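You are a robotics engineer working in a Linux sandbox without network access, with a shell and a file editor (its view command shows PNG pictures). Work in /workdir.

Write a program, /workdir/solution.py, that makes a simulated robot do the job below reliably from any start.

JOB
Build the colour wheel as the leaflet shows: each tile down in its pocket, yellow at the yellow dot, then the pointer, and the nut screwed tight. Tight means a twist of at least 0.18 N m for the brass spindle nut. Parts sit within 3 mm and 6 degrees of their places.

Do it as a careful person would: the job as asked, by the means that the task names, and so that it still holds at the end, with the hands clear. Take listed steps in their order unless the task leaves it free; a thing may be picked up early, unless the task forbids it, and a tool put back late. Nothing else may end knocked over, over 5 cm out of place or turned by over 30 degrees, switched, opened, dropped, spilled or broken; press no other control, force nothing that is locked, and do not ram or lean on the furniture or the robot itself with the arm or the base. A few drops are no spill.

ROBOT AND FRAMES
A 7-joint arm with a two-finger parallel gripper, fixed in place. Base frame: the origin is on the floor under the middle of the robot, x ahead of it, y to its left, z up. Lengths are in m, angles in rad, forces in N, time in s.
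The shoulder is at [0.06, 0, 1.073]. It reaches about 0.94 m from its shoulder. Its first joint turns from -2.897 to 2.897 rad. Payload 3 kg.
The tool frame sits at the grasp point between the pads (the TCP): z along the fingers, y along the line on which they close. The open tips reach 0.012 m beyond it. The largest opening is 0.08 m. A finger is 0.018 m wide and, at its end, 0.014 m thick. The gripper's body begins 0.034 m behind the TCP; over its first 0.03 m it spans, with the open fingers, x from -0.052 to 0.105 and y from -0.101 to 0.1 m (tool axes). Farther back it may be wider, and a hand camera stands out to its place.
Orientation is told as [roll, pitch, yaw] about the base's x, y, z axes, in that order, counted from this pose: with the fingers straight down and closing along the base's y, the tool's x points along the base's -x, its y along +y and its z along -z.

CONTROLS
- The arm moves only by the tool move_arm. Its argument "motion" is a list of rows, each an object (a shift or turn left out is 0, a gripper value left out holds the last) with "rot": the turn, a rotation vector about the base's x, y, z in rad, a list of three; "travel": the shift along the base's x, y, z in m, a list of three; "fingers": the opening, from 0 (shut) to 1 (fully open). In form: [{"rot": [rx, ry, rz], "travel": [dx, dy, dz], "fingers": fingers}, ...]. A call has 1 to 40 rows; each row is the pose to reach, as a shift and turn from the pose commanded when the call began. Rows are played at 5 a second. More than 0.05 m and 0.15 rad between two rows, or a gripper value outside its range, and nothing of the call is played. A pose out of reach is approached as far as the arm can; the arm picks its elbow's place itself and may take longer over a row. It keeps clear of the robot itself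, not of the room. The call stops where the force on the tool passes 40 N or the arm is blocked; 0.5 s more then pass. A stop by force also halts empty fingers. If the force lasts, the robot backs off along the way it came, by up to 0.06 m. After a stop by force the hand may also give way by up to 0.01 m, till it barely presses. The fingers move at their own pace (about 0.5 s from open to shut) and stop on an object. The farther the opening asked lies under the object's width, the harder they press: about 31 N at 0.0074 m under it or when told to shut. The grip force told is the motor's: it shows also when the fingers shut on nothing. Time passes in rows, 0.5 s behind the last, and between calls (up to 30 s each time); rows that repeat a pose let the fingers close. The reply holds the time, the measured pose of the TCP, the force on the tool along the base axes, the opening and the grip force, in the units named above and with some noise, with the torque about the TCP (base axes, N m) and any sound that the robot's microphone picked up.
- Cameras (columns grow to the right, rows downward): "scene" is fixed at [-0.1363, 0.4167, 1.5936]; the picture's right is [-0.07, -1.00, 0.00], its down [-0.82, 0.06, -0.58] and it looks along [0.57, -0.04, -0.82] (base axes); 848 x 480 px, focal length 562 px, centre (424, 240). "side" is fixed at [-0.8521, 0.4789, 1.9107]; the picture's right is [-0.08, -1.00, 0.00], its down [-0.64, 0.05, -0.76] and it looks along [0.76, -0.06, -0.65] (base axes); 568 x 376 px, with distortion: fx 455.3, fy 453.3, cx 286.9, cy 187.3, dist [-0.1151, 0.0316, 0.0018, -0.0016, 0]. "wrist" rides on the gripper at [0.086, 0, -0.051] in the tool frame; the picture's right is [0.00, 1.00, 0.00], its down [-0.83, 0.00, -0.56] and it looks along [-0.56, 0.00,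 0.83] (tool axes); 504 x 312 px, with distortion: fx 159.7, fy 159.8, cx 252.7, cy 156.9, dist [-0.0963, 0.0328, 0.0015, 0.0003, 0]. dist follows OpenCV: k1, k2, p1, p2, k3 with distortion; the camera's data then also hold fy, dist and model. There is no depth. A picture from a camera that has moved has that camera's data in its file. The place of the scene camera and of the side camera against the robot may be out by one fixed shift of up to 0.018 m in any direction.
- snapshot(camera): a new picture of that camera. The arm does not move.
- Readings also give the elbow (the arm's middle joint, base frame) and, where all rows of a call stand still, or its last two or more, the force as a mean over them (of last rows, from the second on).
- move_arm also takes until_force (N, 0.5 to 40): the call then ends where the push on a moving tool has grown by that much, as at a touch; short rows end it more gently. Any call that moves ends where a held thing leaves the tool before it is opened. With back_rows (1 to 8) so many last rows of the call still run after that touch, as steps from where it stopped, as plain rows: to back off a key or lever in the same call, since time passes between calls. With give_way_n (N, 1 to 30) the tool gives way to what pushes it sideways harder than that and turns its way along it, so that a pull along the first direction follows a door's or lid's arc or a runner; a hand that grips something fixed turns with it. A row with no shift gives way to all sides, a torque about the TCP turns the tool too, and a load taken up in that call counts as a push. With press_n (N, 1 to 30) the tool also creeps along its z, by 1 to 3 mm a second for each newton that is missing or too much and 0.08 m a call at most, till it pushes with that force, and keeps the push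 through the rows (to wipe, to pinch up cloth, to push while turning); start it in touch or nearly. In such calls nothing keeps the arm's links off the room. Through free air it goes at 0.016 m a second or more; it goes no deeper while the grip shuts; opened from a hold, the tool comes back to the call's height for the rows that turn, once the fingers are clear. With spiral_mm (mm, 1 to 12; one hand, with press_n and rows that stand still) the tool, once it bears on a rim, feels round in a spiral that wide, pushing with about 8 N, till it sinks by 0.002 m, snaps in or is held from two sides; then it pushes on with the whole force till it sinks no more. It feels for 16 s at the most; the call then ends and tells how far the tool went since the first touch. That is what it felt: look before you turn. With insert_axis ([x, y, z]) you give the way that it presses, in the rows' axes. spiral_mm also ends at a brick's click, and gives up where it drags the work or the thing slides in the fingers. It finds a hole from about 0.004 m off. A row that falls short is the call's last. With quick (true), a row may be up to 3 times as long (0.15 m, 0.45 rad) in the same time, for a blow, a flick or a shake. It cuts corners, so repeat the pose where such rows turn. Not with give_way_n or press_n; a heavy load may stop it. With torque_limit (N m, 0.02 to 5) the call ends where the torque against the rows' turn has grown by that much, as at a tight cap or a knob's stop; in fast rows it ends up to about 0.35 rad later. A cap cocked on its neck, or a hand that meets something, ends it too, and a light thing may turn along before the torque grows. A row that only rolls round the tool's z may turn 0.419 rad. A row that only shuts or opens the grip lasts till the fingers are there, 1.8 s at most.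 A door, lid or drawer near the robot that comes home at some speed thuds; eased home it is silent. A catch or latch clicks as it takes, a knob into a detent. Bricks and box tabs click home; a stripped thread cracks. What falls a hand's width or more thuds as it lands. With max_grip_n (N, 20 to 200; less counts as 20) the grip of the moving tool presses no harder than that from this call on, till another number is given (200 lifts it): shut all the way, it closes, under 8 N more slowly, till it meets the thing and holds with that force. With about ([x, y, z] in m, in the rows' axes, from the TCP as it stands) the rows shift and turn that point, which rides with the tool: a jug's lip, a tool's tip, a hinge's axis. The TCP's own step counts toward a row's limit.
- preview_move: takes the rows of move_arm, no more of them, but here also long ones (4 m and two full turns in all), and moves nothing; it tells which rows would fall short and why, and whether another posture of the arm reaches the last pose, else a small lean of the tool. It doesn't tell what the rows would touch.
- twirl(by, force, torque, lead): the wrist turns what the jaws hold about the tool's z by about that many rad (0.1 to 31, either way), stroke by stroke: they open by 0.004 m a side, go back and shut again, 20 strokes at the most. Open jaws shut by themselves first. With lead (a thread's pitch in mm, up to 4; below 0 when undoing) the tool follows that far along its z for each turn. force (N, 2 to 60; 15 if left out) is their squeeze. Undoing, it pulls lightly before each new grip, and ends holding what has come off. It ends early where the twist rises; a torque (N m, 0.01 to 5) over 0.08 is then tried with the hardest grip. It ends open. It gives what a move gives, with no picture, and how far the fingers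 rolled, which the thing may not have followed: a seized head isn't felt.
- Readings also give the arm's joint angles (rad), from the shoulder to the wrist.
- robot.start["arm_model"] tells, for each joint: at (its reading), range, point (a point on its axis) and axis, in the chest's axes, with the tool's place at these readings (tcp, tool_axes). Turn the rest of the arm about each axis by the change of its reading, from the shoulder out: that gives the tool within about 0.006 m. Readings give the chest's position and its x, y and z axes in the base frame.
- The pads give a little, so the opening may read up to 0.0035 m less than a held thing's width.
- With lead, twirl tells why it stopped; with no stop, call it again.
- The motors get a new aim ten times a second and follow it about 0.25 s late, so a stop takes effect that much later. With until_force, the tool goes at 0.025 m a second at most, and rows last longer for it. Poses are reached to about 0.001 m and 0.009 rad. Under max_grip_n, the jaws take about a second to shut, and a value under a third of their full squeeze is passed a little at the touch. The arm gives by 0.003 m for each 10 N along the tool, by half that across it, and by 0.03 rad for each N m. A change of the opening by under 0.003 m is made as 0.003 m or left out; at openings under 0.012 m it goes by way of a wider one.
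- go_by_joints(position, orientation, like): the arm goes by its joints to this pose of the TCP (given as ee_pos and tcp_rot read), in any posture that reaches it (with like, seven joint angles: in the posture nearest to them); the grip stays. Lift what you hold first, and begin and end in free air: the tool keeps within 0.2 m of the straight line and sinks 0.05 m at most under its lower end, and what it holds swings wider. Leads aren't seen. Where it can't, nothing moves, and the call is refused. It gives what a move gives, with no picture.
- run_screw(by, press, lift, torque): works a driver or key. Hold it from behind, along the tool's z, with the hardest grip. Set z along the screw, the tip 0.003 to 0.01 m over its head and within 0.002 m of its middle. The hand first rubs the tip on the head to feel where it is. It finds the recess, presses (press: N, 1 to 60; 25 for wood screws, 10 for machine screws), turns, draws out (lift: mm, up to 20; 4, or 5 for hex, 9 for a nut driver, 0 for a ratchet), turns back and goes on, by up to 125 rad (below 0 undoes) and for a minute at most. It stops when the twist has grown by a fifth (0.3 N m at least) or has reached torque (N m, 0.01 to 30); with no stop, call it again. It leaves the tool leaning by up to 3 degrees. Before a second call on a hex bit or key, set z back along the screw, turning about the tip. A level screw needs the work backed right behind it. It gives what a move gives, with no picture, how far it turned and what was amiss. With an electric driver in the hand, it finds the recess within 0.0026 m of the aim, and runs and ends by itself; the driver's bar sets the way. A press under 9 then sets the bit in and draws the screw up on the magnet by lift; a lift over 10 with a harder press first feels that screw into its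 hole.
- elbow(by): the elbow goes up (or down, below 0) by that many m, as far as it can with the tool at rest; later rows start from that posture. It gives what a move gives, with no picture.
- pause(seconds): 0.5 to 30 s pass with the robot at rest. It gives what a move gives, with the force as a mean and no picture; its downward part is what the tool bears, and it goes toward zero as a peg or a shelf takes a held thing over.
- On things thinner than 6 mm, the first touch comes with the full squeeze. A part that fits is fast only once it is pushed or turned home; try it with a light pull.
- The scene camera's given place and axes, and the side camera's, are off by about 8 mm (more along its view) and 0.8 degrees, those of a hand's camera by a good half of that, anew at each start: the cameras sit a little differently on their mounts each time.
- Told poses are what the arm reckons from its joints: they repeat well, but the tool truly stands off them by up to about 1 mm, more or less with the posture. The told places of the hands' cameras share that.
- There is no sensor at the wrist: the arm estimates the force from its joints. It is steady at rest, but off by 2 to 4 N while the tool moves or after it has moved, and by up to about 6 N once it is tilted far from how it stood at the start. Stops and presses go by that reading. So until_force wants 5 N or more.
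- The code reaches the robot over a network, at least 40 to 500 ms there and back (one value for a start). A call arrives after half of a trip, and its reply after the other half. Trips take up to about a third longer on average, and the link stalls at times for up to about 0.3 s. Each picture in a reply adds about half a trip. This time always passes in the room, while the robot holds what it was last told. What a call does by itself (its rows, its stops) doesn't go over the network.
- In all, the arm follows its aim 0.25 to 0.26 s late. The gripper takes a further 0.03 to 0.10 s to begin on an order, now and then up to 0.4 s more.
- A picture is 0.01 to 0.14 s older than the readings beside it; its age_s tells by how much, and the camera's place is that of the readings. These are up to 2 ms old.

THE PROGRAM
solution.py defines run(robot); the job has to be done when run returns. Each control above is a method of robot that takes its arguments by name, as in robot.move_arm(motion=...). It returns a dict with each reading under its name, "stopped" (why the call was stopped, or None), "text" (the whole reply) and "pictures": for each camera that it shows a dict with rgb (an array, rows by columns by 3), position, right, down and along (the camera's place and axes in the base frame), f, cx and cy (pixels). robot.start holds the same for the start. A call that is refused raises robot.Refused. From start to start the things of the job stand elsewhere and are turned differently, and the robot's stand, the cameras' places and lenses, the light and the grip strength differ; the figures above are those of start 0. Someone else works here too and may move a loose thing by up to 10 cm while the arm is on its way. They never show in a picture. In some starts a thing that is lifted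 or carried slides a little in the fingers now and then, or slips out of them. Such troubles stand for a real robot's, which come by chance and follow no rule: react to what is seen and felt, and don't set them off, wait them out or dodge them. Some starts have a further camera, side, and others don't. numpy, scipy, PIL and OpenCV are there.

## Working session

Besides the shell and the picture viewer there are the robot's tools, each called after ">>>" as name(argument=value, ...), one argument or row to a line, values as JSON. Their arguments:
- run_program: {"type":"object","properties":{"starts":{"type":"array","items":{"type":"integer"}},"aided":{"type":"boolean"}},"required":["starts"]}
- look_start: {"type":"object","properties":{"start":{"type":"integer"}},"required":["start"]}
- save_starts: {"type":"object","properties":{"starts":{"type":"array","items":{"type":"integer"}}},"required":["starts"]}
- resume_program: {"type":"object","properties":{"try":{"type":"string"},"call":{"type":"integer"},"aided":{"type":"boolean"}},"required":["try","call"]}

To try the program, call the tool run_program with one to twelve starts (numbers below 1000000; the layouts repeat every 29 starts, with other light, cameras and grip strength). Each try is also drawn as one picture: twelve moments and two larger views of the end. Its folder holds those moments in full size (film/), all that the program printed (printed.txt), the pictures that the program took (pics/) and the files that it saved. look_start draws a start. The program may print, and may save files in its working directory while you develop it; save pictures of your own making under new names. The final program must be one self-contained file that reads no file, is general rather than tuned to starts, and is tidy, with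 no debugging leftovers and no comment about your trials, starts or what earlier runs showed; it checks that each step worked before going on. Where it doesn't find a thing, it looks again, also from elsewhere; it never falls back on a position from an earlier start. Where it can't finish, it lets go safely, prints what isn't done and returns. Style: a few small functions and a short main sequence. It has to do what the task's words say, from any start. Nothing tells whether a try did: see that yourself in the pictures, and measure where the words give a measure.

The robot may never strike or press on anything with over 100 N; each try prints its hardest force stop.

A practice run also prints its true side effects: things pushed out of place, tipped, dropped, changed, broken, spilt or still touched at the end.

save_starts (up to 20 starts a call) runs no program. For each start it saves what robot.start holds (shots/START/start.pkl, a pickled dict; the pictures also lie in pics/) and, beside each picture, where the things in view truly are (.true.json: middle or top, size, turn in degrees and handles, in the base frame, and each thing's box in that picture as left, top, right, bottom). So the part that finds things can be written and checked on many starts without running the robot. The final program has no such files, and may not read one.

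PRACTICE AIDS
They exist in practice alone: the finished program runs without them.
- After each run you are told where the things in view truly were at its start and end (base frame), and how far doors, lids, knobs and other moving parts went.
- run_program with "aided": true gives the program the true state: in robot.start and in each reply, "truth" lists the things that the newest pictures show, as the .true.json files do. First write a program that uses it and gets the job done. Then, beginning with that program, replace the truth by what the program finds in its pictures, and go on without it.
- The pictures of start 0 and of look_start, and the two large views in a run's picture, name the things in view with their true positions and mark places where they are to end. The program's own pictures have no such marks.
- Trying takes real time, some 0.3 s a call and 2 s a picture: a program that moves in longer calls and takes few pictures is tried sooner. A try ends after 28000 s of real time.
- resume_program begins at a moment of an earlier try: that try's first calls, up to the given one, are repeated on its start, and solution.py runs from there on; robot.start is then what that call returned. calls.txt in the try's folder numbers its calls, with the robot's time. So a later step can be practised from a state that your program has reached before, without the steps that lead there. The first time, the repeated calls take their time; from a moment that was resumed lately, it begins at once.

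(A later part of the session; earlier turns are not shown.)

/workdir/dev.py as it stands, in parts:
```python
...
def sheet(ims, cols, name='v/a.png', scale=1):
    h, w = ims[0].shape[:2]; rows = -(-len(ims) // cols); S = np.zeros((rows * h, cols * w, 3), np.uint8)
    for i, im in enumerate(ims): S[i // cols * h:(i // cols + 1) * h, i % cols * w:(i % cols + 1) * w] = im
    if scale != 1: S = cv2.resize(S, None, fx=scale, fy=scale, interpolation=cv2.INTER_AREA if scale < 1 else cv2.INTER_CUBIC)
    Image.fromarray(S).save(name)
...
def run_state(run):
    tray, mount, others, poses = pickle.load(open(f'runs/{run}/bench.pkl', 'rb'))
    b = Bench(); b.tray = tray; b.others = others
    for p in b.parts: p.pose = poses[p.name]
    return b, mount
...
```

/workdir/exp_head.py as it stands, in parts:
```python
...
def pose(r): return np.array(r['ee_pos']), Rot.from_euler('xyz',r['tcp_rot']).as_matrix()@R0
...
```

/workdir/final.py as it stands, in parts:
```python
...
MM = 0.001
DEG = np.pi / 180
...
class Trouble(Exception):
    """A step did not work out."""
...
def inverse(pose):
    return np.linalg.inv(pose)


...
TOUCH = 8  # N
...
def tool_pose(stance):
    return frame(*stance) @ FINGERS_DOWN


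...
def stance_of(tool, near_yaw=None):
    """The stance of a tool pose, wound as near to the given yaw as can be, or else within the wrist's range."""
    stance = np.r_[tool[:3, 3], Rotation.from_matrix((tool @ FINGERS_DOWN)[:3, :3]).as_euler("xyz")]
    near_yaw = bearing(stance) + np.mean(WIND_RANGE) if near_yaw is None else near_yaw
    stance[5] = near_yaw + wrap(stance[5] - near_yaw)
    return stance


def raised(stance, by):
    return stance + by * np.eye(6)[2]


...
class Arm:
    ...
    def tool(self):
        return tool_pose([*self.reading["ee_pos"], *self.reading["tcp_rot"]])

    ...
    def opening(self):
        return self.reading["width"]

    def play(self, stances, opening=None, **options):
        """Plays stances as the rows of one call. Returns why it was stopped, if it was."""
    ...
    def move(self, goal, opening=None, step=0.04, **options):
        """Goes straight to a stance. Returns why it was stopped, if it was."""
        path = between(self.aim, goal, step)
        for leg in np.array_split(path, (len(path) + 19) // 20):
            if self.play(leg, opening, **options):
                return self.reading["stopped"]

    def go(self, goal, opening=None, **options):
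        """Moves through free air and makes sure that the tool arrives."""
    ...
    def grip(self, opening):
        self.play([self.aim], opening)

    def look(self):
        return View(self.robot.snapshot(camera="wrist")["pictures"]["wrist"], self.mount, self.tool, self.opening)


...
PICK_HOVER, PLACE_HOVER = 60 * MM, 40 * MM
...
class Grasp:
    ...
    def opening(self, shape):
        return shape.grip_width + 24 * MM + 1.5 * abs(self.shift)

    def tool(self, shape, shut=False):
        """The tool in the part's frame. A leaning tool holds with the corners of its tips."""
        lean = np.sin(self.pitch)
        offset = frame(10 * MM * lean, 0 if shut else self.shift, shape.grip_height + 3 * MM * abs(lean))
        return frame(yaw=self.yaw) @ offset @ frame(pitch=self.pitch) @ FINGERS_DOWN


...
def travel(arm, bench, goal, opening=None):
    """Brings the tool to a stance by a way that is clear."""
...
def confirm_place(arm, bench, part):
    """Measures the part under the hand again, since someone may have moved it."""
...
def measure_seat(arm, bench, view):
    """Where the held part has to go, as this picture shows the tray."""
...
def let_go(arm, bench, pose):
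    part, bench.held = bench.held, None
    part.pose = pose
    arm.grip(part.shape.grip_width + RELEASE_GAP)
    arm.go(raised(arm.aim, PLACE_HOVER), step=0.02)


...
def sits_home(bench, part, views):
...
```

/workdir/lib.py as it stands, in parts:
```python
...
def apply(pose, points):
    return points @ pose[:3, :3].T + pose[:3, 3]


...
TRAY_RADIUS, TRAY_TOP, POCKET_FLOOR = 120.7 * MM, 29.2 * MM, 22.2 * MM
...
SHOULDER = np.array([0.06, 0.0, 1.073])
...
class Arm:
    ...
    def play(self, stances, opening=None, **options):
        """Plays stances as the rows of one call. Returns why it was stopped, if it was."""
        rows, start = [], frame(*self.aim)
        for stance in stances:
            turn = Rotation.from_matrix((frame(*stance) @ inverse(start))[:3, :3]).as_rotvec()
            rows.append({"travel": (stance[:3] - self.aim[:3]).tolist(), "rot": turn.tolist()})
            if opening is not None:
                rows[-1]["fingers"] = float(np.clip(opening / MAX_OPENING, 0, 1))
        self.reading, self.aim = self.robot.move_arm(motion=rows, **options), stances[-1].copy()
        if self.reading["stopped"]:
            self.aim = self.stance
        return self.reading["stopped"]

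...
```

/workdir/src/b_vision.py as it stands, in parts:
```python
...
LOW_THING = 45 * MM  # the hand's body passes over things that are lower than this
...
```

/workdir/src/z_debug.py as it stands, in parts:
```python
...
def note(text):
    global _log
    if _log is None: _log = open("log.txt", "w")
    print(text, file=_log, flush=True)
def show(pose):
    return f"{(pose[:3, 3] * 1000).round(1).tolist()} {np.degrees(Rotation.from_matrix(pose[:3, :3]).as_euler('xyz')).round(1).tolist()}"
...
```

View /workdir/v/a.png

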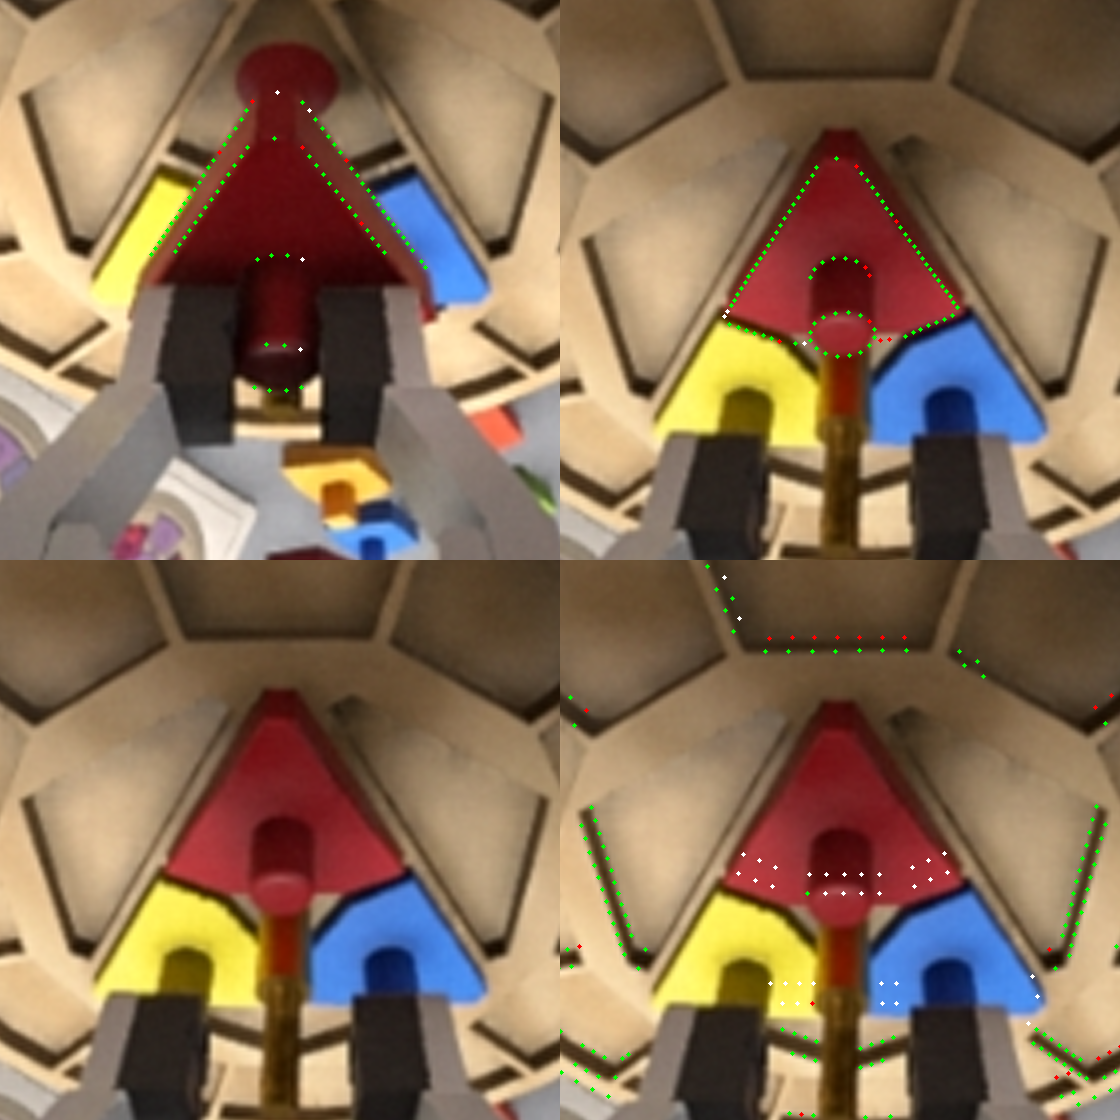

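```bash
cd /workdir; cat > exp2.py <<'E'

_data = []
def _rec(arm, bench, part, tag):
    v = arm.look()
    _data.append(dict(tag=tag, part=part.name, rgb=v.rgb, told=v.told, tool=arm.tool, opening=arm.opening, aim=arm.aim.copy(), pose=part.pose.copy(), grip=None if bench.grip is None else bench.grip.copy(), seated=[p.name for p in bench.parts if p.seated], focus=v.focus, centre=v.centre, lens=v.lens))
    _pickle.dump(_data, open("data.pkl", "wb"))
    return v
def pick(arm, bench, part, grasp):
    shape = part.shape
    travel(arm, bench, raised(stance_of(part.pose @ grasp.tool(shape)), PICK_HOVER), grasp.opening(shape))
    confirm_place(arm, bench, part)
    _rec(arm, bench, part, "hover")
    stance = stance_of(part.pose @ grasp.tool(shape), arm.aim[5])
    arm.go(raised(stance, PICK_HOVER - 15 * MM))
    if arm.move(stance, until_force=TOUCH):
        raise Trouble(f"the hand met something on its way down to the {part.name}")
    _rec(arm, bench, part, "down")
    arm.grip(0)
    bench.held, bench.grip = part, inverse(arm.tool) @ part.pose
    note(f"GRIP0 {show(bench.grip)}")
    bench.grip[1, 3] = 0
    _rec(arm, bench, part, "shut")
    arm.go(raised(arm.aim, PICK_HOVER), step=0.02)
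    _rec(arm, bench, part, "lifted")
def insert(arm, bench):
    part = bench.held
    travel(arm, bench, raised(stance_of(bench.tray @ part.seat @ inverse(bench.grip)), PLACE_HOVER))
    view = _rec(arm, bench, part, "over")
    stance = stance_of(measure_seat(arm, bench, view) @ inverse(bench.grip), arm.aim[5])
    arm.go(raised(stance, 10 * MM), step=0.02)
    arm.aim[:2] += (arm.stance - arm.aim)[:2] * 0.7
    arm.go(raised(stance, 9 * MM))
    _rec(arm, bench, part, "rim")
    arm.move(raised(stance, 4 * MM), step=2 * MM)
    off = lambda: ((inverse(tool_pose(stance)) @ arm.tool)[:3, 3] / MM).round(1).tolist() + [round((arm.stance - stance)[5] / DEG, 1)]
    note(f"TRY {part.name} {off()} F={arm.reading['force']}")
    if arm.stance[2] - stance[2] > 5 * MM:
        arm.play([arm.aim] * 5, press_n=8, spiral_mm=3); arm.aim = arm.stance
        note(f"SPIRAL {off()}")
    base = arm.aim.copy(); base[2] = stance[2] + 1 * MM
    arm.move(base, step=2 * MM)
    note(f"BASE {off()}")
    _rec(arm, bench, part, "in")
    out = []
    for axis in (1, 0):
        for s in (1, -1):
            g = base.copy(); g[:3] += tool_pose(stance)[:3, axis] * s * 2 * MM
            arm.play([g]); out.append(off()[axis])
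        arm.play([base])
    note(f"PROBE {part.name} y {out[:2]} x {out[2:]}  mid y {np.mean(out[:2]):.2f} x {np.mean(out[2:]):.2f}")
    arm.play([raised(base, -2.5 * MM)]); note(f"DOWN {off()}")
    _rec(arm, bench, part, "home")
    let_go(arm, bench, bench.tray @ part.seat)
    sits_home(bench, part, [_rec(arm, bench, part, "after")])
    part.seated = True
    if sum(p.seated for p in bench.parts) >= 14: raise SystemError("done")
E
cat final.py src/z_debug.py exp2.py > solution.py
```

```text
(no output)
```

>>> run_program(
  starts=[17,22],
)

```text
start 17: the program crashed; ended at 868 s after 643 calls; force stops 0; side effects: none; picture: runs/011_start17/film.png
truly, at the start (base frame, m): yellow ring tile middle [0.275, 0.527, 0.754], turned -32.0 degrees; amber ring tile middle [0.436, 0.559, 0.754], turned -45.0 degrees; orange ring tile middle [0.196, 0.49, 0.754], turned 123.0 degrees; vermilion ring tile middle [0.398, 0.5, 0.754], turned -45.0 degrees; red ring tile middle [0.416, 0.695, 0.754], turned 39.0 degrees; magenta ring tile middle [0.351, 0.451, 0.754], turned -50.0 degrees; violet ring tile middle [0.29, 0.656, 0.754], turned -17.0 degrees; indigo ring tile middle [0.297, 0.408, 0.754], turned -66.0 degrees; blue ring tile middle [0.398, 0.622, 0.754], turned -46.0 degrees; teal ring tile middle [0.228, 0.614, 0.754], turned 160.0 degrees; green ring tile middle [0.098, 0.611, 0.754], turned 164.0 degrees; lime ring tile middle [0.345, 0.569, 0.754], turned -38.0 degrees; yellow kite tile middle [0.616, 0.193, 0.754], turned -15.0 degrees; orange triangle tile middle [0.753, 0.146, 0.754], turned -31.0 degrees; red kite tile middle [0.698, 0.275, 0.754], turned 150.0 degrees; violet triangle tile middle [0.655, 0.036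, 0.754], turned -58.0 degrees
truly, at the end (base frame, m): yellow ring tile middle [0.569, 0.423, 0.776], turned -45.0 degrees; amber ring tile middle [0.436, 0.559, 0.754], turned -45.0 degrees; orange ring tile middle [0.592, 0.334, 0.776], turned -105.0 degrees; vermilion ring tile middle [0.398, 0.5, 0.754], turned -45.0 degrees; red ring tile middle [0.527, 0.269, 0.776], turned -165.0 degrees; magenta ring tile middle [0.479, 0.268, 0.776], turned 166.0 degrees; violet ring tile middle [0.438, 0.293, 0.776], turned 135.0 degrees; indigo ring tile middle [0.414, 0.334, 0.776], turned 105.0 degrees; blue ring tile middle [0.414, 0.381, 0.776], turned 75.0 degrees; teal ring tile middle [0.228, 0.614, 0.754], turned 160.0 degrees; green ring tile middle [0.48, 0.447, 0.776], turned 15.0 degrees; lime ring tile middle [0.345, 0.569, 0.754], turned -38.0 degrees; yellow kite tile middle [0.529, 0.383, 0.776], turned -45.0 degrees; orange triangle tile middle [0.554, 0.344, 0.776], turned -105.0 degrees; red kite tile middle [0.512, 0.323, 0.776], turned -165.0 degrees; violet triangle tile middle [0.465, 0.32, 0.776], turned 135.0 degrees
the green triangle tile has slipped out; trying again
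the arm did not get there (stopped in row 4: the held thing left the tool; the commanded pose is now the measured one); trying again
there is no free spot for the orange triangle tile; trying again
there is no free spot for the green ring tile; trying again
the magenta ring tile could not be seen in the hand; trying again
Traceback (most recent call last):
  File "solution.py", line 1124, in run
    try: _run(spy)
         ~~~~^^^^^
  File "solution.py", line 1074, in run
    install(arm, bench, part)
    ~~~~~~~^^^^^^^^^^^^^^^^^^
  File "solution.py", line 1059, in install
    (screw_on if part.shape.kind == "nut" else insert)(arm, bench)
    ~~~~~~~~~~~~~~~~~~~~~~~~~~~~~~~~~~~~~~~~~~~~~~~~~~^^^^^^^^^^^^
  File "solution.py", line 1181, in insert
    if sum(p.seated for p in bench.parts) >= 14: raise SystemError("done")
                                                 ^^^^^^^^^^^^^^^^^^^^^^^^^
SystemError: done

start 22: the program crashed; ended at 587 s after 488 calls; force stops 0; side effects: none; picture: runs/011_start22/film.png
truly, at the start (base frame, m): yellow ring tile middle [0.171, 0.475, 0.754], turned -40.0 degrees; amber ring tile middle [0.355, 0.521, 0.754], turned -117.0 degrees; orange ring tile middle [0.095, 0.401, 0.754], turned -8.0 degrees; vermilion ring tile middle [0.295, 0.458, 0.754], turned -45.0 degrees; red ring tile middle [0.312, 0.761, 0.754], turned 45.0 degrees; magenta ring tile middle [0.251, 0.414, 0.754], turned -49.0 degrees; violet ring tile middle [0.108, 0.581, 0.754], turned -142.0 degrees; indigo ring tile middle [0.192, 0.377, 0.754], turned -62.0 degrees; blue ring tile middle [0.259, 0.644, 0.754], turned -163.0 degrees; teal ring tile middle [0.034, 0.618, 0.754], turned 28.0 degrees; green ring tile middle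 [0.068, 0.502, 0.754], turned -47.0 degrees; lime ring tile middle [0.206, 0.574, 0.754], turned -25.0 degrees; yellow kite tile middle [0.503, 0.185, 0.754], turned -30.0 degrees; orange triangle tile middle [0.679, 0.111, 0.754], turned -41.0 degrees; red kite tile middle [0.561, 0.242, 0.754], turned -60.0 degrees; violet triangle tile middle [0.597, -0.012, 0.754], turned 21.0 degrees
truly, at the end (base frame, m): yellow ring tile middle [0.468, 0.398, 0.776], turned -45.0 degrees; amber ring tile middle [0.355, 0.521, 0.754], turned -117.0 degrees; orange ring tile middle [0.492, 0.309, 0.776], turned -105.0 degrees; vermilion ring tile middle [0.295, 0.458, 0.754], turned -45.0 degrees; red ring tile middle [0.428, 0.243, 0.776], turned -165.0 degrees; magenta ring tile middle [0.379, 0.243, 0.776], turned 165.0 degrees; violet ring tile middle [0.338, 0.268, 0.776], turned 135.0 degrees; indigo ring tile middle [0.314, 0.309, 0.776], turned 105.0 degrees; blue ring tile middle [0.314, 0.357, 0.776], turned 75.0 degrees; teal ring tile middle [0.034, 0.618, 0.754], turned 28.0 degrees; green ring tile middle [0.379, 0.422, 0.776], turned 15.0 degrees; lime ring tile middle [0.206, 0.574, 0.754], turned -25.0 degrees; yellow kite tile middle [0.429, 0.358, 0.776], turned -45.0 degrees; orange triangle tile middle [0.454, 0.319, 0.776], turned -105.0 degrees; red kite tile middle [0.412, 0.298, 0.776], turned -165.0 degrees; violet triangle tile middle [0.617, 0.046, 0.754], turned -14.0 degrees
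Traceback (most recent call last):
  File "solution.py", line 1124, in run
    try: _run(spy)
         ~~~~^^^^^
  File "solution.py", line 1074, in run
    install(arm, bench, part)
    ~~~~~~~^^^^^^^^^^^^^^^^^^
  File "solution.py", line 1059, in install
    (screw_on if part.shape.kind == "nut" else insert)(arm, bench)
    ~~~~~~~~~~~~~~~~~~~~~~~~~~~~~~~~~~~~~~~~~~~~~~~~~~^^^^^^^^^^^^
  File "solution.py", line 1181, in insert
    if sum(p.seated for p in bench.parts) >= 14: raise SystemError("done")
                                                 ^^^^^^^^^^^^^^^^^^^^^^^^^
SystemError: done
```

```bash
cd /workdir; for r in 011_start17 011_start22; do echo == $r; grep -E "^(EXPLORED|TROUBLE|END|TRY|SPIRAL|PROBE|DOWN)|home\?" runs/$r/log.txt | sed 's/ tile//; s/ F=.*//' | cut -c1-130 | awk '/^TRY|^TROUBLE|^EXPL/{printf "\n"} {printf "%s | ", $0}' | sed -E 's/PROBE [a-z]+ [a-z]+/P/; s/home\? [a-z]+ [a-z]+ agreement//'; done
```

```text
== 011_start17

EXPLORED tray [508.7, 368.3, 741.2] [0.0, 0.0, 45.2] mount [4.1, -1.1, -1.9] [0.2, 0.1, -0.1] missing [] 38.4s | 
TRY blue kite [0.2, -0.4, -3.9, np.float64(-0.2)] | P y [0.0, -1.2] x [0.2, -0.8]  mid y -0.60 x -0.30 | DOWN [-0.6, -0.2, -2.8, np.float64(-0.3)] |    0.68 miss [0.3, 0.6, 0.1] [-3.0, 0.7, 0.0] | 
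TRY yellow kite [-0.3, 0.3, -5.7, np.float64(-0.2)] | SPIRAL [0.2, -0.2, 0.8, np.float64(-0.7)] | P y [0.6, -0.9] x [1.4, 0.0]  mid y -0.15 x 0.70 | DOWN [0.0, -0.1, 0.8, np.float64(-0.7)] |    0.93 miss [0.9, 0.8, 0.3] [0.3, -0.1, -0.1] | 
TRY red kite [0.2, 0.1, -3.5, np.float64(0.0)] | P y [0.9, -0.7] x [1.1, -0.5]  mid y 0.10 x 0.30 | DOWN [-0.3, 0.2, 0.4, np.float64(-0.1)] |    0.96 miss [-0.7, -0.3, 0.1] [0.2, -0.2, -0.4] | 
TRY violet triangle [-0.2, -0.4, -3.4, np.float64(0.2)] | P y [0.6, -1.0] x [1.1, -0.9]  mid y -0.20 x 0.10 | DOWN [-0.6, -0.3, 0.6, np.float64(0.2)] |    0.94 miss [-0.2, -0.4, 0.1] [0.7, 0.5, 0.3] | 
TROUBLE the green triangle has slipped out | 
TROUBLE the arm did not get there (stopped in row 4: the held thing left the tool; the commanded pose is now the measured one) | 
TROUBLE there is no free spot for the orange triangle | 
TRY orange triangle [-3.4, 0.3, -4.3, np.float64(-0.0)] | SPIRAL [-0.8, 0.5, 1.0, np.float64(1.3)] | P y [0.8, -0.7] x [-0.9, -2.9]  mid y 0.05 x -1.90 | DOWN [-1.4, 0.4, 1.2, np.float64(1.2)] |    0.81 miss [-0.9, 1.6, -0.0] [-0.1, -0.1, -0.2] | 
TRY green triangle [-0.2, -0.6, -7.9, np.float64(-0.1)] | SPIRAL [3.1, 0.4, -2.7, np.float64(-1.0)] | P y [0.8, -0.4] x [3.4, 2.1]  mid y 0.20 x 2.75 | DOWN [2.4, 0.4, -1.4, np.float64(-0.9)] |    0.48 miss [-0.2, 0.2, 3.4] [-1.5, -3.6, 0.7] | 
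TRY orange ring [0.1, -0.7, -9.0, np.float64(0.0)] | SPIRAL [1.0, -0.2, -3.1, np.float64(0.0)] | P y [0.1, -0.3] x [1.2, 0.4]  mid y -0.10 x 0.80 | DOWN [0.4, 0.0, -3.0, np.float64(0.2)] |    0.54 miss [-0.9, 1.6, -0.1] [-0.1, -0.1, -0.7] | 
TRY yellow ring [-0.2, 0.3, -3.2, np.float64(-0.2)] | P y [0.7, -1.5] x [0.6, -0.6]  mid y -0.40 x 0.00 | DOWN [-0.5, -1.3, 0.3, np.float64(-0.2)] |    0.89 miss [2.5, 2.5, 0.6] [-0.1, 0.3, 0.2] | 
TROUBLE there is no free spot for the green ring | 
TRY green ring [-0.5, -0.5, -3.7, np.float64(-0.1)] | P y [0.5, -1.0] x [0.0, -1.3]  mid y -0.25 x -0.65 | DOWN [-0.1, -0.1, 0.4, np.float64(-0.0)] |    0.78 miss [2.3, -1.2, -0.9] [0.5, 1.9, -1.3] | 
TRY violet ring [0.4, 0.2, -3.8, np.float64(-0.2)] | P y [0.2, -1.0] x [0.7, -0.9]  mid y -0.40 x -0.10 | DOWN [-0.5, 0.2, 0.2, np.float64(-0.3)] |    0.45 miss [0.1, -0.4, -0.6] [1.5, 1.4, 0.1] | 
TRY blue ring [0.3, 0.1, -5.6, np.float64(-0.3)] | SPIRAL [0.1, -0.2, 0.2, np.float64(-0.3)] | P y [0.6, -0.1] x [0.4, -0.1]  mid y 0.25 x 0.15 | DOWN [0.2, -0.2, 0.2, np.float64(-0.3)] |    0.64 miss [-1.3, -1.8, 1.6] [-2.6, 1.2, -0.3] | 
TRY red ring [-0.3, 0.3, -6.4, np.float64(-0.1)] | SPIRAL [1.3, 0.1, -0.2, np.float64(0.3)] | P y [1.1, -0.3] x [1.4, 0.5]  mid y 0.40 x 0.95 | DOWN [0.7, -0.4, -0.3, np.float64(0.2)] |    0.74 miss [-0.2, 2.1, 1.8] [-1.1, 4.1, 0.7] | 
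TRY indigo ring [0.5, -0.2, -4.5, np.float64(-0.1)] | P y [0.8, -0.9] x [1.2, 0.2]  mid y -0.05 x 0.70 | DOWN [0.6, -0.5, 0.1, np.float64(-0.2)] |    0.78 miss [-1.0, -0.0, -0.3] [-1.5, 0.0, 0.1] | 
TROUBLE the magenta ring could not be seen in the hand | 
TRY magenta ring [-2.7, 0.8, -5.3, np.float64(-0.4)] | SPIRAL [-11.6, -2.7, 6.9, np.float64(1.7)] | P y [-2.5, -4.2] x [-12.2, -13.3]  mid y -3.35 x -12.75 | DOWN [-13.1, -3.4, 8.0, np.float64(1.8)] |    0.00 miss [0.0, 0.0, 0.0] [0.0, 0.0, 0.0] | END real 957s cpu 518s | == 011_start22

EXPLORED tray [402.9, 332.1, 741.5] [0.0, 0.0, 45.0] mount [-0.3, 1.0, -9.3] [-0.7, 0.1, -0.2] missing [] 37.3s | 
TRY blue kite [0.3, -0.0, -3.9, np.float64(0.1)] | P y [1.3, -0.7] x [0.5, -0.7]  mid y 0.30 x -0.10 | DOWN [0.2, -0.4, 0.2, np.float64(0.1)] |    0.92 miss [0.0, -0.7, -0.9] [-0.2, 0.9, -0.1] | 
TRY yellow kite [-0.3, -0.5, -4.5, np.float64(0.4)] | P y [0.2, -1.4] x [0.9, -0.6]  mid y -0.60 x 0.15 | DOWN [-0.5, -0.1, 0.5, np.float64(0.4)] |    0.89 miss [0.6, 0.8, -0.0] [0.1, -0.2, -0.4] | 
TRY red kite [-0.2, -0.1, -4.5, np.float64(0.2)] | P y [0.1, -1.2] x [1.1, -0.2]  mid y -0.55 x 0.45 | DOWN [-0.2, -0.5, 0.3, np.float64(0.4)] |    0.79 miss [0.3, -0.1, 1.1] [-1.2, 0.8, -0.2] | 
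TRY green triangle [-0.3, -0.3, -5.6, np.float64(-0.1)] | SPIRAL [1.9, -0.4, 0.1, np.float64(0.1)] | P y [0.3, -1.5] x [2.9, 1.4]  mid y -0.60 x 2.15 | DOWN [1.1, -0.5, 0.5, np.float64(0.1)] |    0.92 miss [0.8, -0.2, -1.1] [0.1, 1.3, 0.0] | 
TRY violet triangle [-0.4, 0.4, -3.8, np.float64(0.0)] | P y [2.3, -1.4] x [2.2, -1.1]  mid y 0.45 x 0.55 | DOWN [0.0, -0.2, 1.6, np.float64(0.0)] |    0.40 miss [0.0, -0.5, -0.3] [-0.1, 0.5, 0.1] | 
TRY orange triangle [-0.2, 0.1, -3.2, np.float64(0.2)] | P y [0.4, -1.1] x [0.6, -0.7]  mid y -0.35 x -0.05 | DOWN [0.1, -0.1, 0.3, np.float64(0.2)] |    0.97 miss [0.3, 0.2, -0.6] [0.1, -0.7, 0.2] | 
TRY orange ring [-0.0, 0.3, -3.2, np.float64(-0.1)] | P y [0.5, -1.2] x [0.9, -0.4]  mid y -0.35 x 0.25 | DOWN [-0.1, -0.0, 0.3, np.float64(-0.1)] |    0.87 miss [0.0, 0.5, -0.6] [0.1, 0.5, -0.4] | 
TRY yellow ring [0.8, -0.1, -3.4, np.float64(-0.2)] | P y [0.4, -1.0] x [1.2, -0.3]  mid y -0.30 x 0.45 | DOWN [0.0, 0.1, 0.3, np.float64(-0.1)] |    0.93 miss [0.6, 0.4, -0.1] [-0.4, -0.6, 0.4] | 
TRY green ring [0.1, -0.7, -3.3, np.float64(0.1)] | P y [0.2, -1.2] x [1.5, -0.1]  mid y -0.50 x 0.70 | DOWN [0.2, 0.0, 0.4, np.float64(0.0)] |    0.86 miss [0.5, -0.2, -0.7] [0.7, 0.8, 0.3] | 
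TRY violet ring [-0.7, -0.3, -7.3, np.float64(-0.1)] | SPIRAL [-1.1, 0.0, -0.2, np.float64(0.2)] | P y [0.4, -0.4] x [-0.2, -1.4]  mid y 0.00 x -0.80 | DOWN [-1.2, 0.5, 0.1, np.float64(0.2)] |    0.87 miss [-0.1, -1.0, 0.0] [-1.0, -0.5, 0.2] | 
TRY blue ring [-0.2, -0.6, -3.4, np.float64(-0.2)] | P y [0.9, -1.0] x [0.5, -1.1]  mid y -0.05 x -0.30 | DOWN [-0.1, -0.3, 0.4, np.float64(-0.2)] |    0.91 miss [0.5, -0.6, -0.5] [-0.3, -0.3, 0.4] | 
TRY red ring [-0.1, -0.4, -5.1, np.float64(0.1)] | SPIRAL [0.2, -0.2, 0.8, np.float64(0.1)] | P y [0.5, -1.0] x [0.5, -1.0]  mid y -0.25 x -0.25 | DOWN [0.2, -0.5, 0.8, np.float64(0.0)] |    0.92 miss [0.4, 0.1, -0.7] [0.7, -1.1, -0.5] | 
TRY indigo ring [-0.5, 0.1, -3.6, np.float64(-0.1)] | P y [0.7, -1.0] x [0.7, -0.9]  mid y -0.15 x -0.10 | DOWN [-0.1, -0.1, 0.6, np.float64(0.0)] |    0.72 miss [0.5, 0.2, -0.0] [1.0, -0.3, -0.7] | 
TRY magenta ring [0.5, 0.7, -4.3, np.float64(-0.3)] | P y [0.7, -0.9] x [0.5, -0.6]  mid y -0.10 x -0.05 | DOWN [0.0, -0.3, 0.3, np.float64(-0.3)] |    0.70 miss [-0.2, -0.7, -0.4] [-0.3, -1.0, -0.2] | END real 387s cpu 77s | 
```

```bash
cd /workdir; grep -n -E "TROUBLE|PICKED|PLAN|SPOT|left the tool" runs/011_start17/log.txt | cut -c1-170 | sed -n 8,40p; awk '/PLAN green triangle/{c++} c>=1' runs/011_start17/log.txt | grep -v "^  fit" | sed -e 's/ q=\[[^]]*\]//' -e 's/move_arm/mv/' | cut -c1-150 | sed -n 8,22p
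```

```text
213:PICKED violet triangle tile Grasp(yaw=np.float64(5.410520681182422), pitch=0, shift=0) w=0.0129
243:PLAN green triangle tile [684.3, 109.9, 741.2] [0.0, 0.0, 46.5] None 0.7s
275:PICKED green triangle tile Grasp(yaw=np.float64(1.2217304763960306), pitch=np.float64(-0.7853981633974483), shift=0) w=0.0
276:PLAN green triangle tile [688.7, 88.3, 741.2] [0.0, 0.0, 45.2] None 0.7s
277:PLAN green triangle tile [668.7, 68.3, 741.2] [0.0, 0.0, 43.6] Grasp(yaw=np.float64(0.8726646259971648), pitch=0, shift=0.025) 0.8s
278:SPOT [668.7, 68.3, 741.2] [0.0, 0.0, 43.6] 1.5s
289:TROUBLE the green triangle tile has slipped out
291:PLAN orange triangle tile [750.8, 143.0, 741.2] [0.0, 0.0, 58.7] None 0.6s
311:#217 move_arm 4  t=270.7 p=[0.7529, 0.1371, 0.8299] r=[0.002, -0.649, 2.073] F=[-0.6, -1.0, 0.7] w=0.0 q=[0.0, 0.99, 0.08, 1.18, 0.53, 1.32, -2.25] STOP stopped in ro
312:TROUBLE the arm did not get there (stopped in row 4: the held thing left the tool; the commanded pose is now the measured one)
350:PLAN orange triangle tile [750.5, 143.1, 741.2] [0.0, 0.0, 57.5] None 0.7s
370:PICKED orange triangle tile Grasp(yaw=np.float64(1.0471975511965976), pitch=np.float64(-0.6544984694978736), shift=0) w=0.0128
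371:PLAN orange triangle tile [748.7, 148.3, 741.2] [0.0, 0.0, 58.4] None 0.7s
372:PLAN orange triangle tile [728.7, 128.3, 741.2] [0.0, 0.0, 57.1] None 0.7s
373:PLAN orange triangle tile [728.7, 148.3, 741.2] [0.0, 0.0, 58.8] None 0.7s
374:PLAN orange triangle tile [748.7, 168.3, 741.2] [0.0, 0.0, 60.0] None 0.7s
375:PLAN orange triangle tile [728.7, 168.3, 741.2] [0.0, 0.0, 60.4] None 0.8s
376:PLAN orange triangle tile [708.7, 128.3, 741.2] [0.0, 0.0, 57.4] None 0.7s
377:PLAN orange triangle tile [708.7, 148.3, 741.2] [0.0, 0.0, 59.1] None 0.7s
378:PLAN orange triangle tile [708.7, 108.3, 741.2] [0.0, 0.0, 55.7] None 0.6s
379:PLAN orange triangle tile [688.7, 108.3, 741.2] [0.0, 0.0, 56.0] None 0.6s
380:PLAN orange triangle tile [728.7, 128.3, 741.2] [0.0, 0.0, 80.0] None 0.7s
381:PLAN orange triangle tile [728.7, 148.3, 741.2] [0.0, 0.0, 81.7] None 0.7s
382:PLAN orange triangle tile [708.7, 128.3, 741.2] [0.0, 0.0, 80.4] None 0.6s
383:PLAN orange triangle tile [708.7, 148.3, 741.2] [0.0, 0.0, 82.1] None 0.7s
384:PLAN orange triangle tile [708.7, 108.3, 741.2] [0.0, 0.0, 78.7] None 0.6s
385:PLAN orange triangle tile [688.7, 108.3, 741.2] [0.0, 0.0, 78.9] None 0.6s
386:PLAN orange triangle tile [748.7, 148.3, 741.2] [0.0, 0.0, 35.5] None 0.6s
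387:PLAN orange triangle tile [728.7, 128.3, 741.2] [0.0, 0.0, 34.2] None 0.6s
388:PLAN orange triangle tile [708.7, 108.3, 741.2] [0.0, 0.0, 32.8] None 0.7s
389:PLAN orange triangle tile [688.7, 108.3, 741.2] [0.0, 0.0, 33.1] None 0.6s
390:TROUBLE there is no free spot for the orange triangle tile
429:PLAN green triangle tile [620.9, 72.2, 741.2] [0.0, 0.0, 61.7] Grasp(yaw=np.float64(5.934119456780721), pitch=0, shift=-0.025) 0.7s
#176 elbow 0 {'by': 0.1} t=227.9 p=[0.6875, 0.1034, 0.8713] r=[0.004, -0.791, 2.03] F=[0.3, 0.1, 2.3] w=0.0369  {'out of reach, approached as far as t
#177 mv 1  t=228.7 p=[0.6875, 0.1034, 0.8712] r=[-0.001, -0.779, 2.033] F=[0.9, -0.3, 1.3] w=0.0369  
#178 mv 2  t=229.7 p=[0.6876, 0.1037, 0.83] r=[-0.002, -0.78, 2.033] F=[-1.3, -0.4, 2.2] w=0.0369  
#179 elbow 0 {'by': 0.1} t=230.5 p=[0.6876, 0.1036, 0.8302] r=[-0.002, -0.778, 2.033] F=[-1.4, -0.4, 2.0] w=0.0369  {'out of reach, approached as far 
#180 mv 1  t=231.3 p=[0.6878, 0.1035, 0.8301] r=[0.003, -0.791, 2.03] F=[-0.5, -0.7, 1.6] w=0.0369  
#181 snap wrist
  seen triangle 0.2s [684.0, 109.0] q=0.67 hsv=[131.09, 0.51, 0.71]
#182 snap wrist
#183 mv 1  t=232.6 p=[0.6871, 0.1033, 0.8155] r=[0.003, -0.791, 2.03] F=[-1.0, -0.4, 1.4] w=0.0369  
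#184 elbow 0 {'by': 0.1} t=233.5 p=[0.687, 0.1033, 0.8155] r=[0.003, -0.791, 2.03] F=[-1.2, -0.5, 1.2] w=0.0369  {'out of reach, approached as far as 
#185 mv 1  t=234.2 p=[0.6872, 0.1028, 0.8152] r=[0.0, -0.782, 2.037] F=[-0.4, -0.7, -0.2] w=0.0369  
#186 mv 2 {'until_force': 8} t=236.6 p=[0.688, 0.1028, 0.7721] r=[-0.002, -0.773, 2.035] F=[-1.3, 0.9, 3.9] w=0.0369  
#187 snap wrist
#188 mv 1  t=237.8 p=[0.6879, 0.1029, 0.7716] r=[0.0, -0.77, 2.035] F=[-0.6, 0.9, 4.0] w=0.0  
GRIP0 [15.7, 0.7, 27.1] [137.7, -13.8, -104.6]
```

View /workdir/runs/011_start17/film.png

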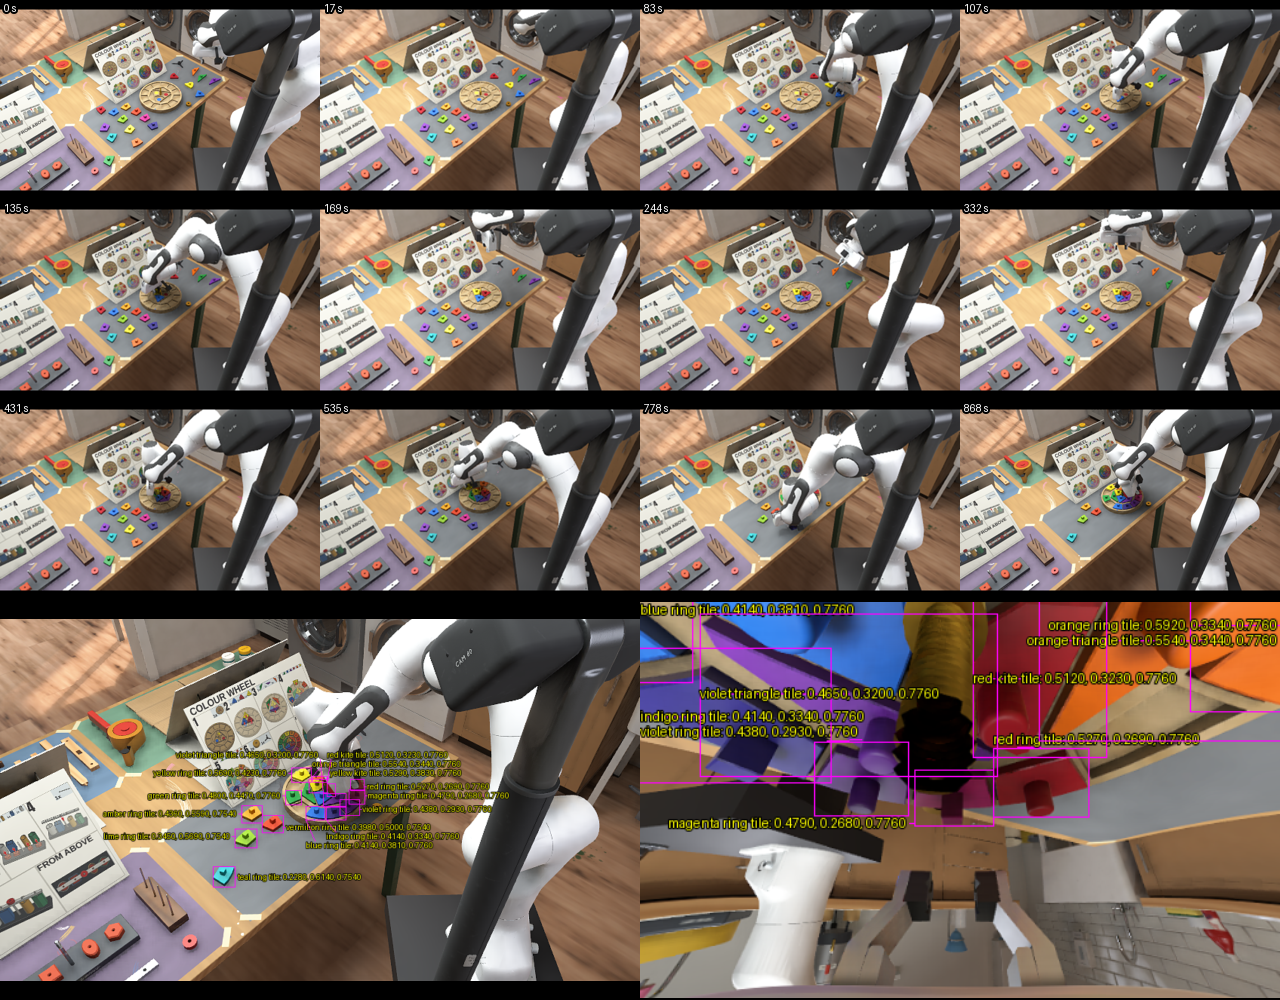

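```bash
cd /workdir; rm -f v/a.png; cat >> dev.py <<'E'
def plot_map(b, size=640):
    im=np.full((size,size,3),255,np.uint8); c=b.tray[:2,3]
    P=lambda p:(int(size/2-(p[1]-c[1])/1.3*size),int(size/2-(p[0]-c[0])/1.3*size))
    for p in b.others[np.argsort(b.others[:,2])]:
        h=p[2]-b.height; col=cv2.applyColorMap(np.uint8([[min(255,h/0.3*255)]]),cv2.COLORMAP_JET)[0,0][::-1]
        cv2.circle(im,P(p),1,tuple(int(x) for x in (col if h>LOW_THING else (190,190,190))),-1)
    cv2.circle(im,P(c),int(TRAY_RADIUS/1.3*size),(0,0,0),1); cv2.circle(im,P(SHOULDER),6,(0,0,0),-1)
    for p in b.parts:
        if p.pose is not None:
            o=apply(p.pose,np.c_[p.shape.solids[0].outline,np.zeros(len(p.shape.solids[0].outline))])
            col=cv2.cvtColor(np.uint8([[[(p.hue or 0)/2,255,220]]]),cv2.COLOR_HSV2RGB)[0,0]
            cv2.fillConvexPoly(im,np.int32([P(q) for q in o]),tuple(int(x) for x in col))
    return im
E
python3 -c "
from dev import *
sheet([plot_map(run_state(r)[0]) for r in ('011_start17','011_start22')],2)"; grep -E "PICKED" runs/011_start17/log.txt | sed 's/np.float64//g' | cut -c1-120
```

```text
PICKED blue kite tile Grasp(yaw=(3.3161255787892263), pitch=0, shift=0) w=0.0128
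PICKED yellow kite tile Grasp(yaw=(0.0), pitch=0, shift=0) w=0.0128
PICKED red kite tile Grasp(yaw=(3.141592653589793), pitch=0, shift=0) w=0.0126
PICKED violet triangle tile Grasp(yaw=(5.410520681182422), pitch=0, shift=0) w=0.0129
PICKED green triangle tile Grasp(yaw=(1.2217304763960306), pitch=(-0.7853981633974483), shift=0) w=0.0
PICKED orange triangle tile Grasp(yaw=(1.0471975511965976), pitch=(-0.6544984694978736), shift=0) w=0.0128
PICKED green triangle tile Grasp(yaw=(5.934119456780721), pitch=0, shift=-0.025) w=0.0126
PICKED orange ring tile Grasp(yaw=(0.6981317007977318), pitch=0, shift=0) w=0.0129
PICKED yellow ring tile Grasp(yaw=(5.934119456780721), pitch=0, shift=0) w=0.0126
PICKED green ring tile Grasp(yaw=(2.9670597283903604), pitch=(0.0), shift=0) w=0.0129
PICKED violet ring tile Grasp(yaw=(3.141592653589793), pitch=0, shift=0) w=0.0126
PICKED blue ring tile Grasp(yaw=(5.934119456780721), pitch=0, shift=0.025) w=0.0126
PICKED red ring tile Grasp(yaw=(3.490658503988659), pitch=0, shift=0) w=0.0128
PICKED indigo ring tile Grasp(yaw=(0.0), pitch=0, shift=0) w=0.0112
PICKED magenta ring tile Grasp(yaw=(0.0), pitch=(-0.5235987755982988), shift=0) w=0.0111
```

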